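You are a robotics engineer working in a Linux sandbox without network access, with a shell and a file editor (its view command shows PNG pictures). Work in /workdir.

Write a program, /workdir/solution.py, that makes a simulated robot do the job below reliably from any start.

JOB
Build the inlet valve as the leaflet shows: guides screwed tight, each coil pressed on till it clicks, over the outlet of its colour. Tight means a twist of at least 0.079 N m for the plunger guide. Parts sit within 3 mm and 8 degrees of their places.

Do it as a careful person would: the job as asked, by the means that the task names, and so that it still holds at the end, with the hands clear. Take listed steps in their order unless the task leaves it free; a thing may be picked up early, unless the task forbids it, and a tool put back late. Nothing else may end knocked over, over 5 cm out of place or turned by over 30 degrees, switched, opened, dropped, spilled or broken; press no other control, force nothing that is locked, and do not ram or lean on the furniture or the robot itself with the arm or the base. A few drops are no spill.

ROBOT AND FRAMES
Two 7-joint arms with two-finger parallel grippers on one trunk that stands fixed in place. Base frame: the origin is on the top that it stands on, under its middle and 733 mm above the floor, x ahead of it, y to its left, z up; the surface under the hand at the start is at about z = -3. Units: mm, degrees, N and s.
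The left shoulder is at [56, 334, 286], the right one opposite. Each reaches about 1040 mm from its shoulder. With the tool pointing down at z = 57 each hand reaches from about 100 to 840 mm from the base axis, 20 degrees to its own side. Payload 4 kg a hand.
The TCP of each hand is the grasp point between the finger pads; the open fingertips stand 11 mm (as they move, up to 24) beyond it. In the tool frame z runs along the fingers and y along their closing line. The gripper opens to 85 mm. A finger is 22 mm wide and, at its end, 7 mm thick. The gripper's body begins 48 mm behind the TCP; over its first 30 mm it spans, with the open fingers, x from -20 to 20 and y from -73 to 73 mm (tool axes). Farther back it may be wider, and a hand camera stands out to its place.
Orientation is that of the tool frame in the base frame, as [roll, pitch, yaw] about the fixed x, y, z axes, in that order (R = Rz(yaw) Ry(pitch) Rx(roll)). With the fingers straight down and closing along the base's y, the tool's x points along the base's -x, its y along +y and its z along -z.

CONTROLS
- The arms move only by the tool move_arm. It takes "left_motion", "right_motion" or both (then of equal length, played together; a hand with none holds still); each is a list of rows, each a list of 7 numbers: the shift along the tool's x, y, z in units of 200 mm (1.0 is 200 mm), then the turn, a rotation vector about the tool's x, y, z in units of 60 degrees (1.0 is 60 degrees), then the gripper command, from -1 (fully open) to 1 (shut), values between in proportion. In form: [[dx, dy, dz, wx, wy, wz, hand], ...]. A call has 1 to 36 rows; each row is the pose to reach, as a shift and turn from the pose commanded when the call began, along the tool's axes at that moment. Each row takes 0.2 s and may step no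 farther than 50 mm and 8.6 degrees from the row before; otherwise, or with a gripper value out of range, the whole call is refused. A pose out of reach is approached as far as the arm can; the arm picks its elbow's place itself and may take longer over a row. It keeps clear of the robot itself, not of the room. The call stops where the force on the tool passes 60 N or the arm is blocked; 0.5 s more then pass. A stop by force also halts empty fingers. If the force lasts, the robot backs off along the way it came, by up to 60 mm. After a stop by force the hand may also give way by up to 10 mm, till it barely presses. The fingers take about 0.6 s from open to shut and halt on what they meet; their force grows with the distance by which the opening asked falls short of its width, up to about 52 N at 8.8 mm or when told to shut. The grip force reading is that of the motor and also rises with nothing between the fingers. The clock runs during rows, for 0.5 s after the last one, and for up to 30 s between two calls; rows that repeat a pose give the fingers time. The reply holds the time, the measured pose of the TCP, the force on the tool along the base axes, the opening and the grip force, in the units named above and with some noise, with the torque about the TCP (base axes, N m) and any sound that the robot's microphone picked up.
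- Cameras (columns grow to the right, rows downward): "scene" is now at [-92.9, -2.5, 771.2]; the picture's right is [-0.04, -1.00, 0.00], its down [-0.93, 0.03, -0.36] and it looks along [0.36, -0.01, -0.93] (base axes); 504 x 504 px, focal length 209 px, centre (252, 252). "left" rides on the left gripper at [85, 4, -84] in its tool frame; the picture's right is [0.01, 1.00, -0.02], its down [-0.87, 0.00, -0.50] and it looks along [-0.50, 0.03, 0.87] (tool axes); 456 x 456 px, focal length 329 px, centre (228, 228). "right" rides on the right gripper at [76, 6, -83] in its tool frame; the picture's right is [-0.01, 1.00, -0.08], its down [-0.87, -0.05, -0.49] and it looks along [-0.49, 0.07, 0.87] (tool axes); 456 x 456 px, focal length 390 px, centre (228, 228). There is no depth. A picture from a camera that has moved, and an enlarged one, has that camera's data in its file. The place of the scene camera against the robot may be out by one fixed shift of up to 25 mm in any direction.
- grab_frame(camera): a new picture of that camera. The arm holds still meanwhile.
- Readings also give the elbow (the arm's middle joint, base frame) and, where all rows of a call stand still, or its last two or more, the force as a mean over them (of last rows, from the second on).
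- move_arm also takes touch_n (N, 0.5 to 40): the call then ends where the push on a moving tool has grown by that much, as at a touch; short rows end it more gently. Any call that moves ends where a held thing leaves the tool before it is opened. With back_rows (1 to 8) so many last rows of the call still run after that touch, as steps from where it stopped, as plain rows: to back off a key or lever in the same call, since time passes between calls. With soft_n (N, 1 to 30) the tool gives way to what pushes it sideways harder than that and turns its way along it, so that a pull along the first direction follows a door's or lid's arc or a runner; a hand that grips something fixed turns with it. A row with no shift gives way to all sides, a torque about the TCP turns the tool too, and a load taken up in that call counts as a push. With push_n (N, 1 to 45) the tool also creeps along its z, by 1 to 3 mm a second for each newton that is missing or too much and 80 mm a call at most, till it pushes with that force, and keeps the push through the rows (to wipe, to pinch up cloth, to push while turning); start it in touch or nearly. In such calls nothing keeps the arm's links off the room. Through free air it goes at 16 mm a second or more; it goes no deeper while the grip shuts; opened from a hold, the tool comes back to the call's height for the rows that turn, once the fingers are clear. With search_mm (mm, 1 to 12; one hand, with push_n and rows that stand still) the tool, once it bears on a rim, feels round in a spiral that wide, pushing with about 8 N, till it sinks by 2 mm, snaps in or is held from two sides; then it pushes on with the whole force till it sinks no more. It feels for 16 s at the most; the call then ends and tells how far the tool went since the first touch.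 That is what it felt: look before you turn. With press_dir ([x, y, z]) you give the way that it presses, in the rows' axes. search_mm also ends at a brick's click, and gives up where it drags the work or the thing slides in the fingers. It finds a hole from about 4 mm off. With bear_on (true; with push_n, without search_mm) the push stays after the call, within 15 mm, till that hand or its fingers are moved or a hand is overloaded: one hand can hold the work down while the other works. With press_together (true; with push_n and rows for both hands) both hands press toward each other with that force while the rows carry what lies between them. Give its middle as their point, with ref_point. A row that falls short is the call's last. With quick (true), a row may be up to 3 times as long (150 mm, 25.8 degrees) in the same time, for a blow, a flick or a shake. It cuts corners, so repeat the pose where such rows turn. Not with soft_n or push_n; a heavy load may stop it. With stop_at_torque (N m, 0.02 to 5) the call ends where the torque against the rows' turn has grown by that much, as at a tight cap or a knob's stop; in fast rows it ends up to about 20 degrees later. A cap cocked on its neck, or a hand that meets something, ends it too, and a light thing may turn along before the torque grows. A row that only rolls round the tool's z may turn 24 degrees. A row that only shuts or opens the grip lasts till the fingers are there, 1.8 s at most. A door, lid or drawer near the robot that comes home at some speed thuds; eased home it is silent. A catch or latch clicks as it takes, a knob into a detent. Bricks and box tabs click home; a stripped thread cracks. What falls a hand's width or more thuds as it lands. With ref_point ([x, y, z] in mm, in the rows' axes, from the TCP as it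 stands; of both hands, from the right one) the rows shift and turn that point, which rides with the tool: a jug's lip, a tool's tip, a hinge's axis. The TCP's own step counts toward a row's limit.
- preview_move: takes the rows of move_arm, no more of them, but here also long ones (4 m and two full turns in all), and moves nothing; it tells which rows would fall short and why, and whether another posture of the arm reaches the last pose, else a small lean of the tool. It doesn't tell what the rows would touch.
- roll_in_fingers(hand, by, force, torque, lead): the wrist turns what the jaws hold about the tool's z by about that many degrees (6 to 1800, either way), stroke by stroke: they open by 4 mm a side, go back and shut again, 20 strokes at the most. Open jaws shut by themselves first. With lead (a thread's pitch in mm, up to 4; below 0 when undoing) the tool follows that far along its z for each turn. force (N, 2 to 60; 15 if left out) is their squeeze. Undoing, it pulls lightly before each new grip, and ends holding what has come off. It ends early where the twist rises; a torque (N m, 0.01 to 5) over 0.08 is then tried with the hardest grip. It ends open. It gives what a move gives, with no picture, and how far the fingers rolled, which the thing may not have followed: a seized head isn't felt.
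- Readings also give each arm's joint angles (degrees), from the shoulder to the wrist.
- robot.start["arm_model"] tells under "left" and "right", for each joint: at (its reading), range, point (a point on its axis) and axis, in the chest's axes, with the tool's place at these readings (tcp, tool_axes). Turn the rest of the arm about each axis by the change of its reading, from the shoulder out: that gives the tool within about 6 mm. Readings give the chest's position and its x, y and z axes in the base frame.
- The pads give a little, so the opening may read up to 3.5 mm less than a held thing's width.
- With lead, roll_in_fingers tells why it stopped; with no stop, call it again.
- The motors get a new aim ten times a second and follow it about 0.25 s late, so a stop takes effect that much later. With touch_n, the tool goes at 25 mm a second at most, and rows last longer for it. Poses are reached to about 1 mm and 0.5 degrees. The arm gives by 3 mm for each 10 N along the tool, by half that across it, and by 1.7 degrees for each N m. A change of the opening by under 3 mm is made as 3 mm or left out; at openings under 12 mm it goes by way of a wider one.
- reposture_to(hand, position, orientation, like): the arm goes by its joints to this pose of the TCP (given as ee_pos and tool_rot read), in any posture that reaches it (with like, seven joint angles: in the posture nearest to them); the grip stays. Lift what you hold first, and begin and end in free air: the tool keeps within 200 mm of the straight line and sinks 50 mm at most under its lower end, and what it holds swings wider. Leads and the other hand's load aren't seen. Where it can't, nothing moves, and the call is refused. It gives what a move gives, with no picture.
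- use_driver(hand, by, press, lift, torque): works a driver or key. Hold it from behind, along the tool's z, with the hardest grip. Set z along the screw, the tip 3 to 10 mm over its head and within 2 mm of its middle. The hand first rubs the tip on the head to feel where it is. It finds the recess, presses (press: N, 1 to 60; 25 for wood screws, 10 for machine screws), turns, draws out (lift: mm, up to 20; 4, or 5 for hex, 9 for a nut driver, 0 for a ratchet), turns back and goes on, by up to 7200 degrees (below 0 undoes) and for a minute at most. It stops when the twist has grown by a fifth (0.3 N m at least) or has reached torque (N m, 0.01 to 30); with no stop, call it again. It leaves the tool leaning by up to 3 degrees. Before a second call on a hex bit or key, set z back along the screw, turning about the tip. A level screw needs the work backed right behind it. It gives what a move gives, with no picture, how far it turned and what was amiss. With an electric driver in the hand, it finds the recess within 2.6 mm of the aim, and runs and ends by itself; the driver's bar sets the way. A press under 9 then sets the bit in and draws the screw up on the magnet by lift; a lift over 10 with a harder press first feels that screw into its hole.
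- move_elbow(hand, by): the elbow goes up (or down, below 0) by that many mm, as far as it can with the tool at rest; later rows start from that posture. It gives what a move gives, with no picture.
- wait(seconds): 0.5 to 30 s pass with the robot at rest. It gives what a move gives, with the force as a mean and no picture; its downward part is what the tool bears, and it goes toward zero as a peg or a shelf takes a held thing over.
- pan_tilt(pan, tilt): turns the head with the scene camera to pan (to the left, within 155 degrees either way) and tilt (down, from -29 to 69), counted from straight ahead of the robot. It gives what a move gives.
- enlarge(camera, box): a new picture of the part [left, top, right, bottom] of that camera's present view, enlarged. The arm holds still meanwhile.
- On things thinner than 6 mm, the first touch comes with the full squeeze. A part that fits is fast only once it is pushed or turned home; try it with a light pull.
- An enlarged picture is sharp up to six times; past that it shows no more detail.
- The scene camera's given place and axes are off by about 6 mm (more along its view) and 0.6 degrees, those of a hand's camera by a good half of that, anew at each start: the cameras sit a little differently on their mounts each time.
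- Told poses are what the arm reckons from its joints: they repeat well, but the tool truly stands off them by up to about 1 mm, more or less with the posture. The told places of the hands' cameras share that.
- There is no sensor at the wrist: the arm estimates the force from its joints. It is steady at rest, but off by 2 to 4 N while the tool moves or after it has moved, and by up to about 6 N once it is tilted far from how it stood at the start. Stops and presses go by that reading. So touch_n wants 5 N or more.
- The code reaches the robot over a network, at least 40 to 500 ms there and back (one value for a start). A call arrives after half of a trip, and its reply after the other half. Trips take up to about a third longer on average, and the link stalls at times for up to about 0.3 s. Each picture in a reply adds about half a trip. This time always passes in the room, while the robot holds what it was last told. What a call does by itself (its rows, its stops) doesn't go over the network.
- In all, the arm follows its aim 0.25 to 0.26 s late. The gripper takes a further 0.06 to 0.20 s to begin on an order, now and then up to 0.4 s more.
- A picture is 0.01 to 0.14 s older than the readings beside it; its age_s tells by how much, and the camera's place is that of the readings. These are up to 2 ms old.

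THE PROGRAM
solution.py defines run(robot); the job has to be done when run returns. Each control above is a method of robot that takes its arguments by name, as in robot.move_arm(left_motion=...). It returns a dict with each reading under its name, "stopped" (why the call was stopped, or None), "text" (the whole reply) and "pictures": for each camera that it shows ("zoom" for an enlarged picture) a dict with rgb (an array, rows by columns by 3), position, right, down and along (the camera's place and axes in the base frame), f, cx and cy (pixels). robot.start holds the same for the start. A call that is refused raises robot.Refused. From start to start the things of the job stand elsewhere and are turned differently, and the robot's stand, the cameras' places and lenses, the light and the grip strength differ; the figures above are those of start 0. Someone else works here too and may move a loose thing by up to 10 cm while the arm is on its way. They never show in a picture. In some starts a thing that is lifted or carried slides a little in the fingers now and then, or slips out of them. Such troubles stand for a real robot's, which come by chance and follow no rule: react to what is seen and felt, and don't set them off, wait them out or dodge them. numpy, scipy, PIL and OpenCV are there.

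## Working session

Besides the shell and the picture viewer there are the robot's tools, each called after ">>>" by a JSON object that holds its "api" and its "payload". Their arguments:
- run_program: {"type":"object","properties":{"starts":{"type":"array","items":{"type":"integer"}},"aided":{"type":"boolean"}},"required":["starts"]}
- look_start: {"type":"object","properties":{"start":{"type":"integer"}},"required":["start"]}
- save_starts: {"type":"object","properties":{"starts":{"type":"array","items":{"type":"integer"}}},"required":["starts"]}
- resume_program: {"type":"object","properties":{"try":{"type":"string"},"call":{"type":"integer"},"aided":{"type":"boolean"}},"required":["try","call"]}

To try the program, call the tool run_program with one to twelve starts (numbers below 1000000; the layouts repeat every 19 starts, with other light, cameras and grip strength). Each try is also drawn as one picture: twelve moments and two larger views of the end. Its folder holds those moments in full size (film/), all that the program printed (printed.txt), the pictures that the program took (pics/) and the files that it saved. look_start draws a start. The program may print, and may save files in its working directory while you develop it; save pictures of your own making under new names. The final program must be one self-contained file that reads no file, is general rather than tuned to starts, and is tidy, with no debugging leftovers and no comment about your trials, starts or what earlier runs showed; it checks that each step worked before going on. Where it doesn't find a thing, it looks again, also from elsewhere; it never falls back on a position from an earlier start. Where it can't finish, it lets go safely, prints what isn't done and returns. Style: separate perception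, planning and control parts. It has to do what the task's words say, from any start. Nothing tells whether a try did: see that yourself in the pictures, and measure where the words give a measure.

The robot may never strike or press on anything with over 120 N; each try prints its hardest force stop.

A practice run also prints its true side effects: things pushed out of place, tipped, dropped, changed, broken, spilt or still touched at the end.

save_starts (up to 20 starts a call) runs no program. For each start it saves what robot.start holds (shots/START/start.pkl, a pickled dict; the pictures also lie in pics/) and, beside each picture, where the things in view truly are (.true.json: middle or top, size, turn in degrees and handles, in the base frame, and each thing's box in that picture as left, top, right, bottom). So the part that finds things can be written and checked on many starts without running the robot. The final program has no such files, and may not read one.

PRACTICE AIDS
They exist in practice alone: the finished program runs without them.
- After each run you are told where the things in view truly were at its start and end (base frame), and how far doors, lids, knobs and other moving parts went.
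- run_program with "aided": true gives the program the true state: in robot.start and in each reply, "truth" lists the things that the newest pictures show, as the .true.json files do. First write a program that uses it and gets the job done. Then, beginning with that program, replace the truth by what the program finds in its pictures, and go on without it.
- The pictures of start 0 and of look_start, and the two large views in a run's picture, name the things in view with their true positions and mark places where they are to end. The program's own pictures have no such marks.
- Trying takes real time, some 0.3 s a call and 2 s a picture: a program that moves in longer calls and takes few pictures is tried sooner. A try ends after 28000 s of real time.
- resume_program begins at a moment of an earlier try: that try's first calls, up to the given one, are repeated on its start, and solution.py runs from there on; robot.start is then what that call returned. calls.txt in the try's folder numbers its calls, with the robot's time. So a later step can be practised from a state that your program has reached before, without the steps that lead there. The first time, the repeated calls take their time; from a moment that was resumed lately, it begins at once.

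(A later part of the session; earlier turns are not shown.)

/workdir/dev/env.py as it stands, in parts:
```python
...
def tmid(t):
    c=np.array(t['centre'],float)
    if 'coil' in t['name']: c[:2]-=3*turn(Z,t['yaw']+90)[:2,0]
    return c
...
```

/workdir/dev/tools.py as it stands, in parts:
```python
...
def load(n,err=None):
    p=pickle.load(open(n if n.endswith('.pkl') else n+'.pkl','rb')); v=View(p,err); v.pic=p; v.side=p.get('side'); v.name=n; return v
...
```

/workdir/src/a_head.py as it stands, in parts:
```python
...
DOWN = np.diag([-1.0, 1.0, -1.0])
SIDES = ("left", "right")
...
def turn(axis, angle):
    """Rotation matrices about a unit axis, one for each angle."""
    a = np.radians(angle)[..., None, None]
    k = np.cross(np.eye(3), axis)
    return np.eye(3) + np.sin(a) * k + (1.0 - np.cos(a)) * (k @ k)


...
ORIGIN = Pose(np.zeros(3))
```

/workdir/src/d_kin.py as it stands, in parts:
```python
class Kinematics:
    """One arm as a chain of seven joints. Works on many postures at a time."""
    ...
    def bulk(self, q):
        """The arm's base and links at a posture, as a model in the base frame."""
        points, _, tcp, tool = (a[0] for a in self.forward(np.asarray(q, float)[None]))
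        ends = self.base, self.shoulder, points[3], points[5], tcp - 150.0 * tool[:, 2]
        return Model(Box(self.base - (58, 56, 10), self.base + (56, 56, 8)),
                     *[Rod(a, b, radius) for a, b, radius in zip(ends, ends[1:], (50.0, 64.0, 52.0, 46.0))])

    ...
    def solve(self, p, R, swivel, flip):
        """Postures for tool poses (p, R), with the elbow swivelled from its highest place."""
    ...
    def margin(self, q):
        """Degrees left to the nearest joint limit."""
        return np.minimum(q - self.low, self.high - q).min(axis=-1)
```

```bash
cd /workdir && cat src/d_kin.py dev/env.py dev/t_parts.py dev/t_fix.py solution.py | head -700
```

```text
class Kinematics:
    """One arm as a chain of seven joints. Works on many postures at a time."""

    def __init__(self, start, side):
        model = start["arm_model"][side]
        chest = Pose(np.array(start["chest position"], float), np.array(start["chest axes"], float).T)
        self.low, self.high = np.array(model["range"], float).T
        self.at = np.array(model["at"], float)
        self.points = chest.to_world(model["point"])
        self.axes = unit(np.array(model["axis"]) @ chest.R.T)
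        self.rest = Pose(chest.to_world(model["tcp"]), Rotation.from_matrix(
            chest.R @ np.array(model["tool_axes"], float).T).as_matrix())
        points, axes, tcp, tool = (a[0] for a in self.forward(np.zeros((1, 7))))
        self.base = points[0] * [1, 1, 0]
        self.shoulder = np.array([*points[0, :2], points[1, 2]])
        self.upper, self.fore = points[3, 2] - points[1, 2], points[5, 2] - points[3, 2]
        self.hand = tcp[2] - points[5, 2]
        self.signs = np.sign([axes[i, 1 if i % 2 else 2] for i in range(7)])
        self.upright_tool = tool

    def forward(self, q):
        """Joint points, joint axes, TCP and tool axes for postures q (n by 7)."""
        R, t = np.tile(np.eye(3), (len(q), 1, 1)), np.zeros((len(q), 3))
        points, axes = [], []
        for i in range(7):
            points.append(R @ self.points[i] + t)
            axes.append(R @ self.axes[i])
            R = R @ turn(self.axes[i], q[:, i] - self.at[i])
            t = points[-1] - R @ self.points[i]
        return np.stack(points, 1), np.stack(axes, 1), R @ self.rest.p + t, R @ self.rest.R

    def tool(self, q):
        _, _, p, R = self.forward(np.asarray(q, float)[None])
        return Pose(p[0], R[0])

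    def bulk(self, q):
        """The arm's base and links at a posture, as a model in the base frame."""
        points, _, tcp, tool = (a[0] for a in self.forward(np.asarray(q, float)[None]))
        ends = self.base, self.shoulder, points[3], points[5], tcp - 150.0 * tool[:, 2]
        return Model(Box(self.base - (58, 56, 10), self.base + (56, 56, 8)),
                     *[Rod(a, b, radius) for a, b, radius in zip(ends, ends[1:], (50.0, 64.0, 52.0, 46.0))])

    def follow(self, q, p, R, steps=4):
        """The postures nearest to q that put the tool at (p, R), and whether each does."""
        q = np.array(q, float)
        for step in range(steps + 1):
            points, axes, tcp, tool = self.forward(q)
            miss = np.hstack([(p - tcp) / 300.0, np.radians(to_rotvec(R @ tool.transpose(0, 2, 1)))])
            if step == steps:
                return q, norm(miss) < 0.003
            J = np.concatenate([np.cross(axes, tcp[:, None] - points) / 300.0, axes], 2)
            dq = J @ np.linalg.solve(J.transpose(0, 2, 1) @ J + 1e-4 * np.eye(6), miss[..., None])
            q += np.clip(np.degrees(dq[..., 0]), -20.0, 20.0)

    def solve(self, p, R, swivel, flip):
        """Postures for tool poses (p, R), with the elbow swivelled from its highest place."""
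        reach = p - self.hand * R[:, :, 2] - self.shoulder
        length, along = norm(reach)[:, None], unit(reach)
        foot = np.minimum((self.upper ** 2 - self.fore ** 2 + length ** 2) / (2 * length), self.upper - 1.0)
        up = unit(Z - along * along[:, 2:])
        a = np.radians(swivel)[:, None]
        elbow = foot * along + np.sqrt(self.upper ** 2 - foot ** 2) * (np.cos(a) * up + np.sin(a) * np.cross(along, up))
        upper, fore = unit(elbow), unit(reach - elbow)
        hinge = unit(np.cross(upper, fore))
        frames = [np.stack([np.cross(hinge, link), hinge, link], 2) for link in (upper, fore)]
        wrist = frames[1].transpose(0, 2, 1) @ R @ self.upright_tool.T
        leans_back = np.sum(upper[:, :2] * along[:, :2], axis=1) < 0
        angles = np.column_stack([self._zyz(frames[0], leans_back), angle_between(upper, fore), self._zyz(wrist, flip)])
        q, reached = self.follow(wrap(angles * self.signs), p, R)
        return wrap(q), reached

    @staticmethod
    def _zyz(M, flip):
        s = np.where(flip, -1.0, 1.0)
        return np.degrees(np.column_stack([np.arctan2(s * M[:, 1, 2], s * M[:, 0, 2]),
                                           s * np.arccos(np.clip(M[:, 2, 2], -1, 1)),
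                                           np.arctan2(s * M[:, 2, 1], -s * M[:, 2, 0])]))

    def margin(self, q):
        """Degrees left to the nearest joint limit."""
        return np.minimum(q - self.low, self.high - q).min(axis=-1)

import os
for _f in ('a_head','b_shapes','b2_kit','c_core','c2_find','d_kin','d2_plan','e_ctrl','f_job'):
    _p=f'/workdir/src/{_f}.py'
    if os.path.exists(_p): exec(compile(open(_p).read(),_p,'exec'))
import pickle,time,glob,sys,json
np.set_printoptions(suppress=True,precision=2,linewidth=200)
def draw(view,items,k=1,gamma=0.8,sp=3):
    im=cv2.resize((255*(np.clip(view.rgb,0,255)/255)**gamma).astype(np.uint8),None,fx=k,fy=k,interpolation=cv2.INTER_CUBIC if k>1 else cv2.INTER_AREA)[...,::-1].copy()
    for m,pose in items:
        _,px,_=view.outline(m,pose,max(0.8,sp/k/view.pixels_per_mm(pose.p)))
        for u,v in (px+.5)*k-.5:
            if abs(u)<5000 and abs(v)<5000: cv2.circle(im,(int(round(u*8)),int(round(v*8))),5,(0,255,0),-1,cv2.LINE_AA,3)
    return im
def sheet(ims,cols,out='/workdir/dev/m.png'):
    h=max(i.shape[0] for i in ims); w=max(i.shape[1] for i in ims)
    ims=[cv2.copyMakeBorder(i,0,h-i.shape[0],0,w-i.shape[1],0) for i in ims]
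    while len(ims)%cols: ims.append(ims[0]*0)
    cv2.imwrite(out,np.vstack([np.hstack(ims[i:i+cols]) for i in range(0,len(ims),cols)]))
def label(im,t,at=(4,16)): cv2.putText(im,str(t),at,0,.55,(0,255,255),1); return im
def mosaic(n):
    m=pickle.load(open(f'/workdir/data/m{n}.pkl','rb')); v=View.of(m); v.m=m
    v.table=float(np.mean([t['foot_top_z'][0] for t in m['truth'] if 'coil' in t['name']])); return v
def robot_cover(m):
    r=dict(m['reading'],arm_model=m['arm_model']); out=[(MAST,ORIGIN)]
    for s in SIDES: out.append((Kinematics(r,s).bulk(r[s+'_joint angles']),ORIGIN))
    return out
def tmid(t):
    c=np.array(t['centre'],float)
    if 'coil' in t['name']: c[:2]-=3*turn(Z,t['yaw']+90)[:2,0]
    return c
def tkind(t): return [k for k in KINDS if t['name'].endswith(k.name)][0]
exec(open('/workdir/dev/env.py').read())
def setup(n):
    """corrected scene view and fixtures, with the camera's shift taken from the truth"""
    f=f'/workdir/data/w{n}.pkl'; v=mosaic(n); v.cover=robot_cover(v.m)
    if not os.path.exists(f):
        V,_=find_fixture(v,VALVE,-5,range(-60,60,4)); V,s=fit_pose(v,VALVE,V,(20,20,30),(0,0,5),reaches=(3,2,1,1,.7),spacing=1.5)
        v.camera=v.camera.shifted([0,0,v.table-V.p[2]]); V=V.shifted([0,0,v.table-V.p[2]])
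        P=PartFinder(v,v.table,[(BOARD,V,v.table+13.3)],WORK_LOW,WORK_HIGH,1.0).parts()
        d=[tmid(t)-p.middle for t in v.m['truth'] for p in P if t['name'].endswith(p.kind.name) and p.kind in (COIL,DIAPHRAGM) and norm(tmid(t)-p.middle)<45]
        d=np.median(d,axis=0)*[1,1,0]; v.camera=v.camera.shifted(d); V=V.shifted(d); print('   shift',v.camera.p-v.told.p,'valve',V.p,V.yaw,s)
        v.cover+=[(VALVE,V)]; Lf,sl=find_fixture(v,LEAFLET,v.table,np.arange(-70,71,2),LEAFLET_LEAN)
        v.cover+=[(LEAFLET,Lf)]; K,sk=find_fixture(v,RACK,v.table,range(0,180,4)); print('   leaf',Lf.p,sl,'rack',K.p,sk)
        pickle.dump([(a.p,a.R) for a in (v.camera,V,K,Lf)],open(f,'wb'))
    v.camera,V,K,Lf=[Pose(*a) for a in pickle.load(open(f,'rb'))]
    v.cover=robot_cover(v.m)+[(MANIFOLD,V),(LEAFLET,Lf)]
    return v,V,K,Lf
if __name__=='__main__':
  for n in map(int,sys.argv[1:]):
    v,V,K,Lf=setup(n); t=time.time()
    F=PartFinder(v,v.table,[(BOARD,V,v.table+13.3),(RACK,K,v.table+4)],WORK_LOW,WORK_HIGH,1.2); P=F.parts(); t=time.time()-t
    used=set(); out=[]
    for x in v.m['truth']:
        c=[p for p in P if norm((p.middle-tmid(x))[:2])<9 and p.kind is tkind(x)]
        if not c: out.append('MISS %s %s'%(x['name'],x['centre'])); continue
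        p=c[0]; used.add(p); bad=abs(p.tilt-x['tilt'])>10 or (p.kind is COIL and p.colour not in x['name']) or (p.kind is GUIDE and abs(wrap(np.degrees(np.arctan2(p.pose.axis[1],p.pose.axis[0]))-x['yaw']))>15)
        out.append('%s%.2f%s'%(p.kind.name[0],p.score,'!BAD tilt %d %s'%(p.tilt,p.colour) if bad else ''))
    print(n,'%.1fs'%t,' '.join(sorted(out)),'| extra',[(p.kind.name,p.tilt,p.middle.round().tolist(),round(p.score,2)) for p in P if p not in used])
    im=draw(F.flat,[(p.kind.shell,p.pose) for p in P]); im[~F.known]//=2; im[F.odd,2]=255; cv2.imwrite(f'/workdir/dev/f{n}.png',im)
exec(open('/workdir/dev/env.py').read())
res={}
for n in range(95,114):
    v=mosaic(n); t=time.time()
    V,sv=find_fixture(v,VALVE,-5,range(0,360,4)); t1=time.time()
    Lf,sl=find_fixture(v,LEAFLET,-5,np.arange(-70,71,2),LEAFLET_LEAN,[(VALVE,V)]); t2=time.time()
    K,sk=find_fixture(v,RACK,-5,range(0,180,4),taken=[(VALVE,V),(LEAFLET,Lf)])
    pl=np.array([x['centre'] for x in v.m['truth'] if 'plunger'==x['name'][-7:]])
    print(n,'V',V.p[:2],round(V.yaw,1),round(sv,2),'L',Lf.p[:2],round(Lf.yaw),round(sl,2),'K',K.p[:2],round(K.yaw),round(sk,2),np.round(K.to_local(pl)[:,:2]).tolist(),'t %.1f %.1f %.1f'%(t1-t,t2-t1,time.time()-t2))
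    res[n]=[(a.p,a.R) for a in (V,K,Lf)]
pickle.dump(res,open('/workdir/data/fix.pkl','wb'))
"""Builds the inlet valve: diaphragms, plungers, guides, coils and the sieve, in the leaflet's order.

Parts of the program: geometry, models, perception, planning, control and the job itself.
Lengths are in mm, angles in degrees, and poses in the robot's base frame unless noted.
"""
from dataclasses import dataclass, field

import cv2
import numpy as np
from scipy import ndimage
from scipy.spatial.transform import Rotation

# ======================================================================== geometry

X, Y, Z = np.eye(3)
DOWN = np.diag([-1.0, 1.0, -1.0])
SIDES = ("left", "right")


def unit(v):
    v = np.asarray(v, float)
    return v / np.maximum(np.linalg.norm(v, axis=-1, keepdims=True), 1e-9)


def norm(v):
    return np.linalg.norm(v, axis=-1)


def wrap(angle):
    return (angle + 180.0) % 360.0 - 180.0


def turn(axis, angle):
    """Rotation matrices about a unit axis, one for each angle."""
    a = np.radians(angle)[..., None, None]
    k = np.cross(np.eye(3), axis)
    return np.eye(3) + np.sin(a) * k + (1.0 - np.cos(a)) * (k @ k)


def from_rotvec(vector):
    return Rotation.from_rotvec(vector, degrees=True).as_matrix()


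def to_rotvec(matrix):
    return Rotation.from_matrix(matrix).as_rotvec(degrees=True)


def angle_between(a, b):
    return np.degrees(np.arccos(np.clip(np.sum(unit(a) * unit(b), axis=-1), -1.0, 1.0)))


def swing(a, b):
    """The shortest rotation that takes direction a to direction b."""
    axis = np.cross(a, b)
    if norm(axis) < 1e-6:
        axis = np.cross(a, Y if abs(a[1]) < 0.9 else X)
    return turn(unit(axis), angle_between(a, b))


@dataclass
class Pose:
    p: np.ndarray
    R: np.ndarray = field(default_factory=lambda: np.eye(3))

    @staticmethod
    def flat(x, y, z, yaw):
        return Pose(np.array([x, y, z], float), turn(Z, yaw))

    @property
    def axis(self):
        return self.R[:, 2]

    @property
    def yaw(self):
        return float(np.degrees(np.arctan2(self.R[1, 0], self.R[0, 0])))

    def __matmul__(self, other):
        return Pose(self.p + self.R @ other.p, self.R @ other.R)

    def inverse(self):
        return Pose(-self.R.T @ self.p, self.R.T)

    def to_world(self, points):
        return np.asarray(points, float) @ self.R.T + self.p

    def to_local(self, points):
        return (np.asarray(points, float) - self.p) @ self.R

    def shifted(self, by):
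        return Pose(self.p + by, self.R)

    def advanced(self, distance):
        return Pose(self.p + distance * self.axis, self.R)

    def nudged(self, shift, rotvec):
        """Shifted and turned along its own axes."""
        return self @ Pose(np.asarray(shift, float), from_rotvec(rotvec))


# ======================================================================== models


class Lathe:
    """A solid of revolution about a vertical axis, given by its (radius, height) outline.

    `rims` lists the outline's corners that show as edges (all of them if left out).
    """
    CELL, BORDER = 0.1, 3.0

    def __init__(self, outline, at=(0.0, 0.0), rims=None):
        self.outline = np.array(outline, float)
        self.at = np.array([*at, 0.0])
        self.rims = [c for i, c in enumerate(self.outline) if c[0] > 0 and (rims is None or i in rims)]
        self.radius = self.outline[:, 0].max()
        self.bottom, self.top = self.outline[:, 1].min(), self.outline[:, 1].max()
        self.origin = np.array([0.0, self.bottom - self.BORDER])
        cells = np.rint((self.outline - self.origin) / self.CELL).astype(np.int32)
        section = np.zeros(cells.max(axis=0)[::-1] + 2, np.uint8)
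        cv2.fillPoly(section, [cells], 1)
        self.section = ndimage.binary_erosion(np.pad(section, ((0, 0), (2, 0)), "edge"), iterations=2)[:, 2:]

    def contains(self, points):
        d = points - self.at
        cells = np.stack([d[..., 2] - self.origin[1], np.hypot(d[..., 0], d[..., 1])]) / self.CELL + 0.5
        rows, cols = (np.clip(c, 0, n - 1).astype(int) for c, n in zip(cells, self.section.shape))
        return self.section[rows, cols]

    def distance(self, points):
        """Signed distance to the cylinder that encloses the solid."""
        d = points - self.at
        return _corner_distance(np.stack([np.hypot(d[..., 0], d[..., 1]) - self.radius,
                                          np.maximum(d[..., 2] - self.top, self.bottom - d[..., 2])], -1))

    def edges(self, eye, spacing):
        for r, z in self.rims:
            a = np.linspace(0, 2 * np.pi, max(12, int(2 * np.pi * r / spacing)), endpoint=False)
            out = np.column_stack([np.cos(a), np.sin(a), 0 * a])
            yield self.at + r * out + z * Z, np.cross(Z, out)
        off = (eye - self.at)[:2]
        for (r, z0), (r1, z1) in zip(self.outline, self.outline[1:]):
            if r == r1 and 0 < r < norm(off) and z1 - z0 > 2.0:
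                for sign in (-1, 1):
                    a = np.arctan2(off[1], off[0]) + sign * np.arccos(r / norm(off))
                    foot = self.at + r * np.array([np.cos(a), np.sin(a), 0.0])
                    yield _segment(foot + z0 * Z, foot + z1 * Z, spacing)


class Box:
    """A block between two corners; it has edges unless it is `plain`."""

    def __init__(self, low, high, plain=False):
        self.low, self.high = np.minimum(low, high).astype(float), np.maximum(low, high).astype(float)
        self.plain = plain

    def contains(self, points):
        return np.all((points > self.low + 0.15) & (points < self.high - 0.15), axis=-1)

    def distance(self, points):
        return _corner_distance(np.maximum(self.low - points, points - self.high))

    def edges(self, eye, spacing):
        for i in range(0 if self.plain else 3):
< truncated lines 316-421 >
...es, -1, *d, scale=0.125) for d in ((1, 0), (0, 1)))
            xx, xy, yy = ((a * b).sum(axis=2) for a, b in ((gx, gx), (gx, gy), (gy, gy)))
            floor = max(0.015 ** 2, 4.0 * float(np.median(xx + yy)))
            doubled = np.dstack([xx - yy, 2 * xy]) / (xx + yy + floor)[..., None]
            self._fields[shrink] = cv2.GaussianBlur(doubled, (0, 0), 0.6)
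        return self._fields[shrink]

    def nearest_edges(self, pixels, normals, reach):
        """For each point the step along its normal (pixels) to the best edge within reach, and its clearness."""
        pitch = max(0.5, reach / 12.0)
        steps = np.arange(-np.ceil(reach / pitch) - 2, np.ceil(reach / pitch) + 3) * pitch
        line = pixels[:, None] + steps[:, None] * normals[:, None]
        aside = (normals[:, ::-1] * [1, -1])[:, None]
        profile = sum(cv2.remap(self.tones, (line + k * aside).astype(np.float32), None, cv2.INTER_CUBIC,
                                borderMode=cv2.BORDER_REPLICATE) for k in (-1.5, 0.0, 1.5)) / 3.0
        slope = norm(profile[:, 2:] - profile[:, :-2]) / (2 * pitch)
        before, middle, after = slope[:, :-2], slope[:, 1:-1], slope[:, 2:]
        merit = np.where((middle >= before) & (middle > after), middle, 0.0) * np.exp(-(steps[2:-2] / reach) ** 2)
        best = np.arange(len(pixels)), merit.argmax(axis=1)
        bend = np.minimum(before[best] - 2 * middle[best] + after[best], -1e-9)
        offset = steps[2:-2][best[1]] + pitch * np.clip(0.5 * (before[best] - after[best]) / bend, -0.5, 0.5)
        clearness = np.where(merit[best] > 0, middle[best] ** 2 / (middle[best] ** 2 + 0.02 ** 2), 0.0)
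        return offset, clearness * self.holds(pixels)


def fit_edges(model, views, place, x, reaches=(1.0, 0.5, 0.3), spacing=0.8, spread=None):
    """Least-squares fit of a model's edges to the pictures.

    place(x, view) gives the model's pose and the camera's for parameters x; spread is how far they are
    expected to stray from their first values. Returns x and the share of the edges that were found.
    """
    x = np.array(x, float)
    first, stiffness = x.copy(), np.diag((0.3 / np.broadcast_to(100.0 if spread is None else spread, x.shape)) ** 2)
    share = 0.0
    for reach in reaches:
        found = []
        for view in views:
            pose, view.camera = place(x, view)
            points, pixels, normals = view.outline(model, pose, spacing)
            inside = view.holds(pixels)
            if inside.sum() >= 8:
                points, pixels, normals = points[inside], pixels[inside], normals[inside]
                scale = view.pixels_per_mm(pose.p)
                offset, clear = view.nearest_edges(pixels, normals, max(reach * scale, 1.5))
                found.append((view, points, pixels + offset[:, None] * normals, normals / scale, clear, scale))
        if not found:
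            return x, 0.0

        def misses(values):
            placed = [place(values, f[0]) for f in found]
            return np.concatenate([np.sum((view.project(pose.to_world(points), camera) - goal) * normals, axis=1)
                                   for (view, points, goal, normals, *_), (pose, camera) in zip(found, placed)])

        clearness = np.concatenate([f[4] for f in found])
        grain = np.concatenate([np.full(len(f[4]), max(0.25 * reach, 0.4 / f[5])) for f in found])
        miss = misses(x)
        J = np.column_stack([(misses(x + 0.01 * e) - miss) / 0.01 for e in np.eye(len(x))])
        step = np.zeros(len(x))
        for widen in (4.0, 2.0, 1.5, 1.0, 1.0):
            weight = clearness / (1.0 + ((miss + J @ step) / (widen * grain)) ** 2) ** 2
            step = -np.linalg.solve(J.T @ (weight[:, None] * J) + stiffness, J.T @ (weight * miss) + stiffness @ (x - first))
        x += step
        share = float(np.mean(clearness * (np.abs(miss + J @ step) < 2.0 * grain)))
    return x, share


class Kinematics:
    """One arm as a chain of seven joints. Works on many postures at a time."""

    def __init__(self, start, side):
        model = start["arm_model"][side]
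        chest = Pose(np.array(start["chest position"], float), np.array(start["chest axes"], float).T)
        self.low, self.high = np.array(model["range"], float).T
        self.at = np.array(model["at"], float)
        self.points = chest.to_world(model["point"])
        self.axes = unit(np.array(model["axis"]) @ chest.R.T)
        self.rest = Pose(chest.to_world(model["tcp"]), Rotation.from_matrix(
            chest.R @ np.array(model["tool_axes"], float).T).as_matrix())
        points, axes, tcp, tool = (a[0] for a in self.forward(np.zeros((1, 7))))
        self.base = points[0] * [1, 1, 0]
        self.shoulder = np.array([*points[0, :2], points[1, 2]])
        self.upper, self.fore = points[3, 2] - points[1, 2], points[5, 2] - points[3, 2]
        self.hand = tcp[2] - points[5, 2]
        self.signs = np.sign([axes[i, 1 if i % 2 else 2] for i in range(7)])
        self.upright_tool = tool

    def forward(self, q):
        """Joint points, joint axes, TCP and tool axes for postures q (n by 7)."""
        R, t = np.tile(np.eye(3), (len(q), 1, 1)), np.zeros((len(q), 3))
        points, axes = [], []
        for i in range(7):
            points.append(R @ self.points[i] + t)
            axes.append(R @ self.axes[i])
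            R = R @ turn(self.axes[i], q[:, i] - self.at[i])
            t = points[-1] - R @ self.points[i]
        return np.stack(points, 1), np.stack(axes, 1), R @ self.rest.p + t, R @ self.rest.R

    def tool(self, q):
        _, _, p, R = self.forward(np.asarray(q, float)[None])
        return Pose(p[0], R[0])

    def follow(self, q, p, R, steps=4):
        """The postures nearest to q that put the tool at (p, R), and whether each does."""
        q = np.array(q, float)
        for step in range(steps + 1):
            points, axes, tcp, tool = self.forward(q)
            miss = np.hstack([(p - tcp) / 300.0, np.radians(to_rotvec(R @ tool.transpose(0, 2, 1)))])
            if step == steps:
                return q, norm(miss) < 0.003
            J = np.concatenate([np.cross(axes, tcp[:, None] - points) / 300.0, axes], 2)
            dq = J @ np.linalg.solve(J.transpose(0, 2, 1) @ J + 1e-4 * np.eye(6), miss[..., None])
            q += np.clip(np.degrees(dq[..., 0]), -20.0, 20.0)

    def solve(self, p, R, swivel, flip):
        """Postures for tool poses (p, R), with the elbow swivelled from its highest place."""
        reach = p - self.hand * R[:, :, 2] - self.shoulder
        length, along = norm(reach)[:, None], unit(reach)
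        foot = np.minimum((self.upper ** 2 - self.fore ** 2 + length ** 2) / (2 * length), self.upper - 1.0)
        up = unit(Z - along * along[:, 2:])
        a = np.radians(swivel)[:, None]
        elbow = foot * along + np.sqrt(self.upper ** 2 - foot ** 2) * (np.cos(a) * up + np.sin(a) * np.cross(along, up))
        upper, fore = unit(elbow), unit(reach - elbow)
        hinge = unit(np.cross(upper, fore))
        frames = [np.stack([np.cross(hinge, link), hinge, link], 2) for link in (upper, fore)]
        wrist = frames[1].transpose(0, 2, 1) @ R @ self.upright_tool.T
        leans_back = np.sum(upper[:, :2] * along[:, :2], axis=1) < 0
        angles = np.column_stack([self._zyz(frames[0], leans_back), angle_between(upper, fore), self._zyz(wrist, flip)])
        q, reached = self.follow(wrap(angles * self.signs), p, R)
        return wrap(q), reached

    @staticmethod
    def _zyz(M, flip):
        s = np.where(flip, -1.0, 1.0)
        return np.degrees(np.column_stack([np.arctan2(s * M[:, 1, 2], s * M[:, 0, 2]),
                                           s * np.arccos(np.clip(M[:, 2, 2], -1, 1)),
                                           np.arctan2(s * M[:, 2, 1], -s * M[:, 2, 0])]))

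    def margin(self, q):
        """Degrees left to the nearest joint limit."""
        return np.minimum(q - self.low, self.high - q).min(axis=-1)

SEAT=[(0,39.5),(13.95,39.5),(13.95,42.3),(11.25,42.3),(11.15,51.0),(9.6,51.3),(8.6,50.2),(8.6,46.3),(1.85,46.3),(0,46.3)]
INLET=[(0,14),(13.2,14),(13.2,57.5),(11.7,57.7),(10.6,56.0),(10.6,44),(0,44)]
VALVE=Model(*[Lathe(SEAT,(0,y),rims=(4,5,6,8)) for y in (-52.45,0,52.45)],Lathe(INLET,(58.1,0),rims=(2,3,4)),
   Box((-60.7,-106.4,0),(80.8,106.4,13.3)),Box((-17.2,-72.3,14),(17.2,72.3,39.3)),Box((17,-13.3,14),(50,13.3,35)))
DIA=Model(Lathe([(0,0),(8.25,0),(8.25,3.2),(5.9,3.2),(5.9,13.5),(5.4,14),(4.35,14),(3.4,13),(3.4,6),(0,6)],rims=(1,2,3,4,6,7)))
PLU=Model(Lathe([(0,0),(2.1,0),(3.1,1.3),(3.1,24.7),(2.1,26),(0,26)]))
COIL=Model(Lathe([(7.55,0),(14.6,0),(15.7,1.3),(15.7,24.8),(14.5,26),(7.9,26),(7.55,25.5)],rims=(2,3,4,6)),Box((15,-8.3,9),(21.6,8.3,22)),Box((15.6,4.2,22),(21.2,5,30)),Box((15.6,-4.2,22),(21.2,-5,30)))
GUIDE=Model(Lathe([(12,0),(13.6,0),(13.6,17.5),(6.9,17.5),(6.9,44.3),(5.5,46),(0,46),(0,43),(4,43),(4,18),(6.5,12),(12,12)],rims=(0,1,2,3,4,5)))
SIEVE=Model(Lathe([(0,0),(9.3,0),(9.3,11),(12,11),(12,20),(8.2,20),(8.2,11),(0,11)],rims=(1,3,4,5)))
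RACK=Model(Box((-13.3,-58.6,0),(13.3,58.6,11.3)),Box((-13.3,-70.9,0),(13.3,70.9,3.6)))
import pickle
np.set_printoptions(suppress=True,precision=2,linewidth=200)
def proj(pic,p):
    d=np.array(p)-pic['position']; z=d@pic['along']; return pic['cx']+pic['f']*(d@pic['right'])/z, pic['cy']+pic['f']*(d@pic['down'])/z, z
class DArm:
    def __init__(s,robot,side):
        s.r=robot; s.side=side; s.last=robot.start; s.K=Kinematics(robot.start,side); s.g=-1.
        pic=robot.start['pictures'][side]; s.f=pic['f']
        s.mount=s.pose().inverse()@Pose(pic['position'],np.array([pic['right'],pic['down'],pic['along']]).T)
    def get(s,k): return s.last[s.side+'_'+k]
    def pose(s): return Pose(np.array(s.get('ee_pos'),float),Rotation.from_euler('xyz',s.get('tool_rot'),degrees=True).as_matrix())
    def q(s): return np.array(s.get('joint angles'))
    def show(s,tag=''):
        l=s.last
        print(tag,s.side[0],'t',l['time_s'],'p',s.get('ee_pos'),'r',s.get('tool_rot'),'F',s.get('wrist_force'),'T',s.get('ft_torque'),'o',s.get('opening'),'gf',s.get('grip_force'),'stop',l['stopped'], {k:v for k,v in l.items() if not k.startswith(('left_','right_','chest','head')) and 'allow a turn' not in k and k not in('text','pictures','time_s','stopped','truth','arm_model')})
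    def line(s,T=None,op=None,step=40,astep=8,hold=0,**kw):
        P=s.pose(); T=P if T is None else T
        if op is not None: s.g=float(np.clip(1-2*op/85,-1,1))
        d=P.to_local(T.p); w=to_rotvec(P.R.T@T.R)
        n=min(36-hold,max(1,int(np.ceil(max(norm(d)/step,norm(w)/astep)))))
        rows=[[*(d*k/n/200),*(w*k/n/60),s.g] for k in range(1,n+1)]; rows+=[rows[-1]]*hold
        s.last=s.r.move_arm(**{s.side+'_motion':[[float(x) for x in r] for r in rows]},**kw); return s.last
    def rel(s,d,**kw): return s.line(s.pose().shifted(d),**kw)
    def settle(s,T,n=3):
        for i in range(n):
            s.line(T); e=s.pose().p-T.p
            if norm(e)<0.2: break
        return e
    def ik(s,T,sw=0):
        sws=np.array([0,15,-15,30,-30,45,-45]*2)+sw; n=len(sws)
        q,ok=s.K.solve(np.tile(T.p,(n,1)),np.tile(T.R,(n,1,1)),sws,np.arange(n)>=7)
        g=np.nonzero(ok&(s.K.margin(q)>3))[0]
        return q[g[0]] if len(g) else None
    def rep(s,q):
        T=s.K.tool(q)
        s.last=s.r.reposture_to(hand=s.side,position=T.p.tolist(),orientation=Rotation.from_matrix(T.R).as_euler('xyz',degrees=True).tolist(),like=[float(x) for x in q])
    def go(s,T,zs=170,sw=0):
        H=Pose(np.array([*T.p[:2],max(zs,T.p[2])]),T.R); q=s.ik(H,sw)
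        if q is None or s.ik(T,sw) is None: print('no ik'); return False
        if s.pose().p[2]<zs-10: s.rel([0,0,zs-s.pose().p[2]])
        t=s.last['time_s']; q0=s.q(); s.rep(q)
        if VERB: print('rep dq',abs(q-q0).max().round(),'t',round(s.last['time_s']-t,1),'qerr',(s.q()-q).round(1),'perr',s.pose().p-H.p)
        s.line(T); return True
    def park(s):
        y=1 if s.side=='left' else -1
        if s.pose().p[2]<320: s.rel([0,0,330-s.pose().p[2]])
        s.rep(s.ik(Pose(np.array([80,y*660,350.]),turn(Z,-90*y)@DOWN)))
    def look_pose(s,t,R,dist): return Pose(np.array(t)-R@(s.mount.p+s.mount.axis*dist),R)
    def snap(s,name,t,half):
        C=s.pose()@s.mount
        pic=dict(position=C.p,right=C.R[:,0],down=C.R[:,1],along=C.R[:,2],f=s.f,cx=228,cy=228)
        u,v,z=proj(pic,t); h=int(min(228,half*pic['f']/z)); u=int(np.clip(u,h,456-h)); v=int(np.clip(v,h,456-h))
        r=s.r.enlarge(camera=s.side,box=[u-h,v-h,u+h,v+h]); p=r['pictures']['zoom']
        p.update(tcp=s.pose().p,R=s.pose().R,q=s.q(),side=s.side,opening=s.get('opening'),truth=r.get('truth'))
        cv2.imwrite(name+'.png',p['rgb'][...,::-1]); pickle.dump(p,open(name+'.pkl','wb')); return r
    def shot(s,name,t,yaw,tilt,dist,half):
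        if s.go(s.look_pose(t,turn(Z,yaw)@turn(Y,tilt)@DOWN,dist)): return s.snap(name,t,half)
        print('skipped',name)
VERB=False
def tip(o): return np.sqrt(57.5**2-(o/2-5.5)**2)-33
def extra(r): return {k:v for k,v in r.items() if not k.startswith(('left_','right_','chest','head')) and 'allow a turn' not in k and k not in('text','pictures','time_s','stopped','truth','arm_model')}
def resume(robot):
    r=robot.grab_frame(camera='left'); pl=r['pictures']['left']
    r=robot.grab_frame(camera='right'); pr=r['pictures']['right']
    am=robot.start['arm_model']; robot.start.update(r); robot.start['pictures']={'left':pl,'right':pr}; robot.start['arm_model']=am
    return DArm(robot,'left'),DArm(robot,'right')
def tr(r,name,near=None):
    return [(t['centre'],t['yaw'],t['tilt']) for t in r.get('truth',[]) if name in t['name'] and (near is None or norm(np.array(t['centre'][:2])-near[:2])<30)]
import time
def run(robot):
    t0=time.time()
    L=DArm(robot,'left'); R=DArm(robot,'right')
    for A,y in ((L,1),(R,-1)):
        A.rel([0,0,max(0,390-A.pose().p[2])])
        A.rep(A.ik(Pose(np.array([80,y*660,380.]),turn(Z,-90*y)@DOWN)))
    print('park',time.time()-t0,R.last['time_s'])
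    r=robot.grab_frame(camera='scene'); pic=r['pictures']['scene']; v=View(pic)
    px=v.project(np.array([[x,y,0] for x in (-170,720) for y in (-540,540)]))
    b=int(round(504*v.f/1100)); lo,hi=px.min(0),px.max(0); n=np.ceil((hi-lo)/b-0.2).astype(int); o=np.clip(np.rint((lo+hi-n*b)/2),0,504-n*b).astype(int)
    tiles=[[robot.enlarge(camera='scene',box=[int(o[0]+i*b),int(o[1]+j*b),int(o[0]+i*b+b),int(o[1]+j*b+b)]) for i in range(n[0])] for j in range(n[1])]
    m=dict(tiles[0][0]['pictures']['zoom']); m['rgb']=np.vstack([np.hstack([t['pictures']['zoom']['rgb'] for t in row]) for row in tiles])
    truth={}
    for t in [r]+sum(tiles,[]):
        for x in t.get('truth',[]): truth[(x['name'],*x['centre'])]=x
    m['truth']=list(truth.values()); m['base']=pic; m['reading']={k:x for k,x in r.items() if k!='pictures'}; m['arm_model']=robot.start['arm_model']
    print(n,b,len(m['truth']),time.time()-t0)
    pickle.dump(m,open('mosaic.pkl','wb')); cv2.imwrite('mosaic.jpg',m['rgb'][...,::-1])
```

```bash
cd /workdir && python3 -c "
import pickle
m=pickle.load(open('data/m95.pkl','rb'))
print({k:(v if k not in ('truth',) else '...') for k,v in m['reading'].items()})
print(m['truth'][:3])
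print(m.keys())
"; ls runs | tail -25; ls runs/$(ls runs | tail -1); cat runs/$(ls runs | tail -1)/calls.txt | head -30
```

```text
{'stopped': None, 'text': 'taken', 'taken': '', 'truth': '...'}
[{'name': 'steel plunger', 'centre': [391.0, 269.0, 14.0], 'size': [6.0, 6.0, 26.0], 'yaw': -92.0, 'tilt': 0, 'foot_top_z': [1.0, 27.0]}, {'name': 'steel plunger', 'centre': [390.0, 224.0, 14.0], 'size': [6.0, 6.0, 26.0], 'yaw': -92.0, 'tilt': 0, 'foot_top_z': [1.0, 27.0]}, {'name': 'valve diaphragm', 'centre': [396.0, -134.0, 4.0], 'size': [16.0, 16.0, 14.0], 'yaw': 44.0, 'tilt': 0, 'foot_top_z': [-3.0, 11.0]}]
dict_keys(['position', 'right', 'down', 'along', 'f', 'cx', 'cy', 'age_s', 'rgb', 'truth', 'base', 'reading', 'arm_model'])
014_start0
015_start0
016_start0
017_start0
018_start0
019_start0
020_start95
020_start96
020_start97
020_start98
021_start100
021_start101
021_start102
021_start103
021_start104
021_start105
021_start106
021_start107
021_start108
021_start109
021_start110
021_start99
022_start111
022_start112
022_start113
calls.txt
film
film.png
mosaic.jpg
mosaic.pkl
pics
printed.txt
solution.py
1 1.2 s move_arm
2 9.7 s reposture_to
3 10.9 s move_arm
4 18.8 s reposture_to
5 19.1 s grab_frame
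6 19.5 s enlarge
7 19.9 s enlarge
8 20.2 s enlarge
9 20.6 s enlarge
10 21.1 s enlarge
11 21.4 s enlarge
12 21.9 s enlarge
13 22.2 s enlarge
14 22.6 s enlarge
15 23.0 s enlarge
16 23.4 s enlarge
17 23.8 s enlarge
```

```bash
cd /workdir && python3 - <<'E'
import re
s=open('dev/env.py').read()
old=s[s.index("def robot_cover(m):"):s.index("def tmid(t):")]
new='''def fake_start(m): return {'arm_model':m['arm_model'],'chest position':[-0.1,-0.1,285.9],'chest axes':np.eye(3).tolist()}
def robot_cover(m):
    out=[(MAST,ORIGIN)]
    for s,y in zip(SIDES,(1,-1)):
        K=Kinematics(fake_start(m),s); sws=np.array([0,15,-15,30,-30,45,-45]*2); n=len(sws)
        q,ok=K.solve(np.tile([80,y*660,380.],(n,1)),np.tile(turn(Z,-90*y)@DOWN,(n,1,1)),sws,np.arange(n)>=7)
        out.append((K.bulk(q[ok&(K.margin(q)>3)][0]),ORIGIN))
    return out
'''
open('dev/env.py','w').write(s.replace(old,new))
E
time python3 dev/t_parts.py 95 96 97
```

```text
   shift [ -7.21 -10.    19.95] valve [383.52 -10.6   -3.  ] -2.1134722626999265 0.7386135458946228
   leaf [599.26 -89.33  -3.  ] 0.5732165575027466 rack [392.14 227.25  -3.  ] 0.9183648228645325
95 9.6s c0.91 c0.98!BAD tilt 180 green c0.99 d1.04 d1.04 d1.05 g0.79 g0.88 g0.91 p0.58 p0.59 p0.60 s1.06 | extra [('plunger', 90, [30.0, -497.0, 0.0], 0.51), ('plunger', 90, [703.0, 124.0, 0.0], 0.5), ('diaphragm', 103, [34.0, -473.0, 4.0], 0.51), ('plunger', 0, [20.0, -394.0, 10.0], 0.76), ('plunger', 0, [31.0, -520.0, 10.0], 0.6), ('plunger', 0, [-43.0, 38.0, 10.0], 0.6), ('plunger', 90, [644.0, 121.0, 0.0], 0.53), ('plunger', 90, [736.0, 125.0, 0.0], 0.51), ('plunger', 90, [38.0, 479.0, 0.0], 0.61), ('plunger', 90, [36.0, -442.0, 0.0], 0.4), ('plunger', 0, [-35.0, 45.0, 10.0], 0.55), ('plunger', 0, [37.0, -545.0, 10.0], 0.51), ('diaphragm', 0, [310.0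, 79.0, 4.0], 0.66), ('plunger', 0, [-26.0, 51.0, 10.0], 0.5), ('plunger', 0, [24.0, 401.0, 10.0], 0.78), ('diaphragm', 0, [305.0, 4.0, 4.0], 0.67), ('plunger', 90, [673.0, 122.0, 0.0], 0.47), ('plunger', 90, [778.0, 127.0, 0.0], 0.51), ('coil', 0, [202.0, -185.0, 10.0], 0.55), ('plunger', 0, [-16.0, 54.0, 10.0], 0.41), ('plunger', 0, [-42.0, -35.0, 10.0], 0.54), ('plunger', 0, [30.0, -413.0, 10.0], 0.43)]
   shift [ 1.08 14.95 14.76] valve [273.13 -45.17  -2.  ] 1.9962124705863578 0.6592804789543152
   leaf [491.53 -86.43  -2.  ] 0.5130025744438171 rack [264.5 192.2  -2. ] 0.8594751358032227
96 8.9s MISS inlet sieve [205.0, -465.0, 8.0] MISS steel plunger [263.0, 233.0, 15.0] MISS steel plunger [264.0, 188.0, 15.0] MISS steel plunger [266.0, 143.0, 15.0] c0.90 c0.94!BAD tilt 180 blue c0.95!BAD tilt 180 green d1.06 d1.07 d1.08 g0.76 g0.92 g1.04 | extra [('plunger', 90, [-9.0, 602.0, 1.0], 0.52), ('plunger', 90, [613.0, -334.0, 1.0], 0.61), ('plunger', 90, [20.0, 603.0, 1.0], 0.59), ('plunger', 90, [761.0, -598.0, 1.0], 0.49), ('plunger', 90, [347.0, 614.0, 1.0], 0.49), ('plunger', 0, [-78.0, 33.0, 11.0], 0.62), ('plunger', 90, [759.0, -566.0, 1.0], 0.54), ('plunger', 90, [674.0, -351.0, 1.0], 0.62), ('plunger', 90, [558.0, -318.0, 1.0], 0.61), ('plunger', 90, [407.0, 617.0, 1.0], 0.45), ('plunger', 90, [34.0, -501.0, 1.0], 0.53), ('plunger', 90, [38.0, 477.0, 1.0], 0.52), ('plunger', 90, [-97.0, 35.0, 1.0], 0.46), ('plunger', 0, [-34.0, 45.0, 11.0], 0.6), ('plunger', 90, [436.0, 618.0, 1.0], 0.49), ('plunger', 90, [706.0, -360.0, 1.0], 0.63), ('plunger', 90, [513.0, -305.0, 1.0], 0.67), ('diaphragm', 103, [39.0, -477.0, 5.0], 0.45), ('plunger', 0, [37.0, 526.0, 11.0], 0.46), ('plunger', 0, [-146.0, 32.0, 11.0], 0.49), ('plunger', 90, [472.0, 619.0, 1.0], 0.48), ('plunger',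 0, [-42.0, 38.0, 11.0], 0.61), ('plunger', 90, [642.0, -342.0, 1.0], 0.64), ('plunger', 90, [377.0, 615.0, 1.0], 0.51), ('plunger', 0, [35.0, -525.0, 11.0], 0.46), ('plunger', 90, [584.0, -325.0, 1.0], 0.58), ('plunger', 0, [23.0, 398.0, 11.0], 0.8), ('diaphragm', 103, [321.0, 615.0, 5.0], 0.46)]
   shift [-19.37   8.75  15.07] valve [310.38 -33.19  -6.  ] -9.21793331038838 0.6890928149223328
   leaf [ 534.42 -126.96   -6.  ] 0.6391881704330444 rack [348.16 201.41  -6.  ] 0.8795297741889954
97 8.3s MISS steel plunger [337.0, 137.0, 11.0] MISS steel plunger [345.0, 200.0, 11.0] MISS steel plunger [351.0, 245.0, 11.0] c0.92 c0.98 c0.99!BAD tilt 180 green d0.99 d1.11 d1.14 g0.88 g0.89 g1.06 s1.00 | extra [('plunger', 90, [592.0, -374.0, -3.0], 0.54), ('plunger', 90, [40.0, -496.0, -3.0], 0.49), ('plunger', 90, [479.0, 603.0, -3.0], 0.42), ('plunger', 90, [450.0, 608.0, -3.0], 0.42), ('plunger', 90, [679.0, -408.0, -3.0], 0.54), ('diaphragm', 103, [45.0, -471.0, 1.0], 0.48), ('plunger', 90, [524.0, -348.0, -3.0], 0.56), ('plunger', 0, [47.0, -543.0, 7.0], 0.6), ('plunger', 90, [623.0, -386.0, -3.0], 0.57), ('plunger', 90, [421.0, 613.0, -3.0], 0.42), ('plunger', 0, [22.0, -397.0, 7.0], 0.71), ('plunger', 90, [554.0, -359.0, -3.0], 0.57), ('plunger', 0, [41.0, -441.0, 7.0], 0.53), ('plunger', 0, [54.0, -567.0, 7.0], 0.55), ('plunger', 90, [49.0, 489.0, -3.0], 0.59), ('plunger', 90, [708.0, -418.0, -3.0], 0.52), ('plunger', 90, [651.0, -397.0, -3.0], 0.54), ('plunger', 0, [-33.0, 46.0, 7.0], 0.64), ('plunger', 90, [390.0, 618.0, -3.0], 0.44), ('plunger', 0, [41.0, -518.0, 7.0], 0.65), ('plunger', 0, [29.0, 401.0, 7.0], 0.7), ('plunger', 0, [-23.0, 51.0, 7.0], 0.55), ('plunger', 0, [35.0, -419.0, 7.0], 0.51), ('plunger', 0, [-28.0, -45.0, 7.0], 0.55)]
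real	1m1.201s
user	1m0.587s
sys	0m1.303s
```

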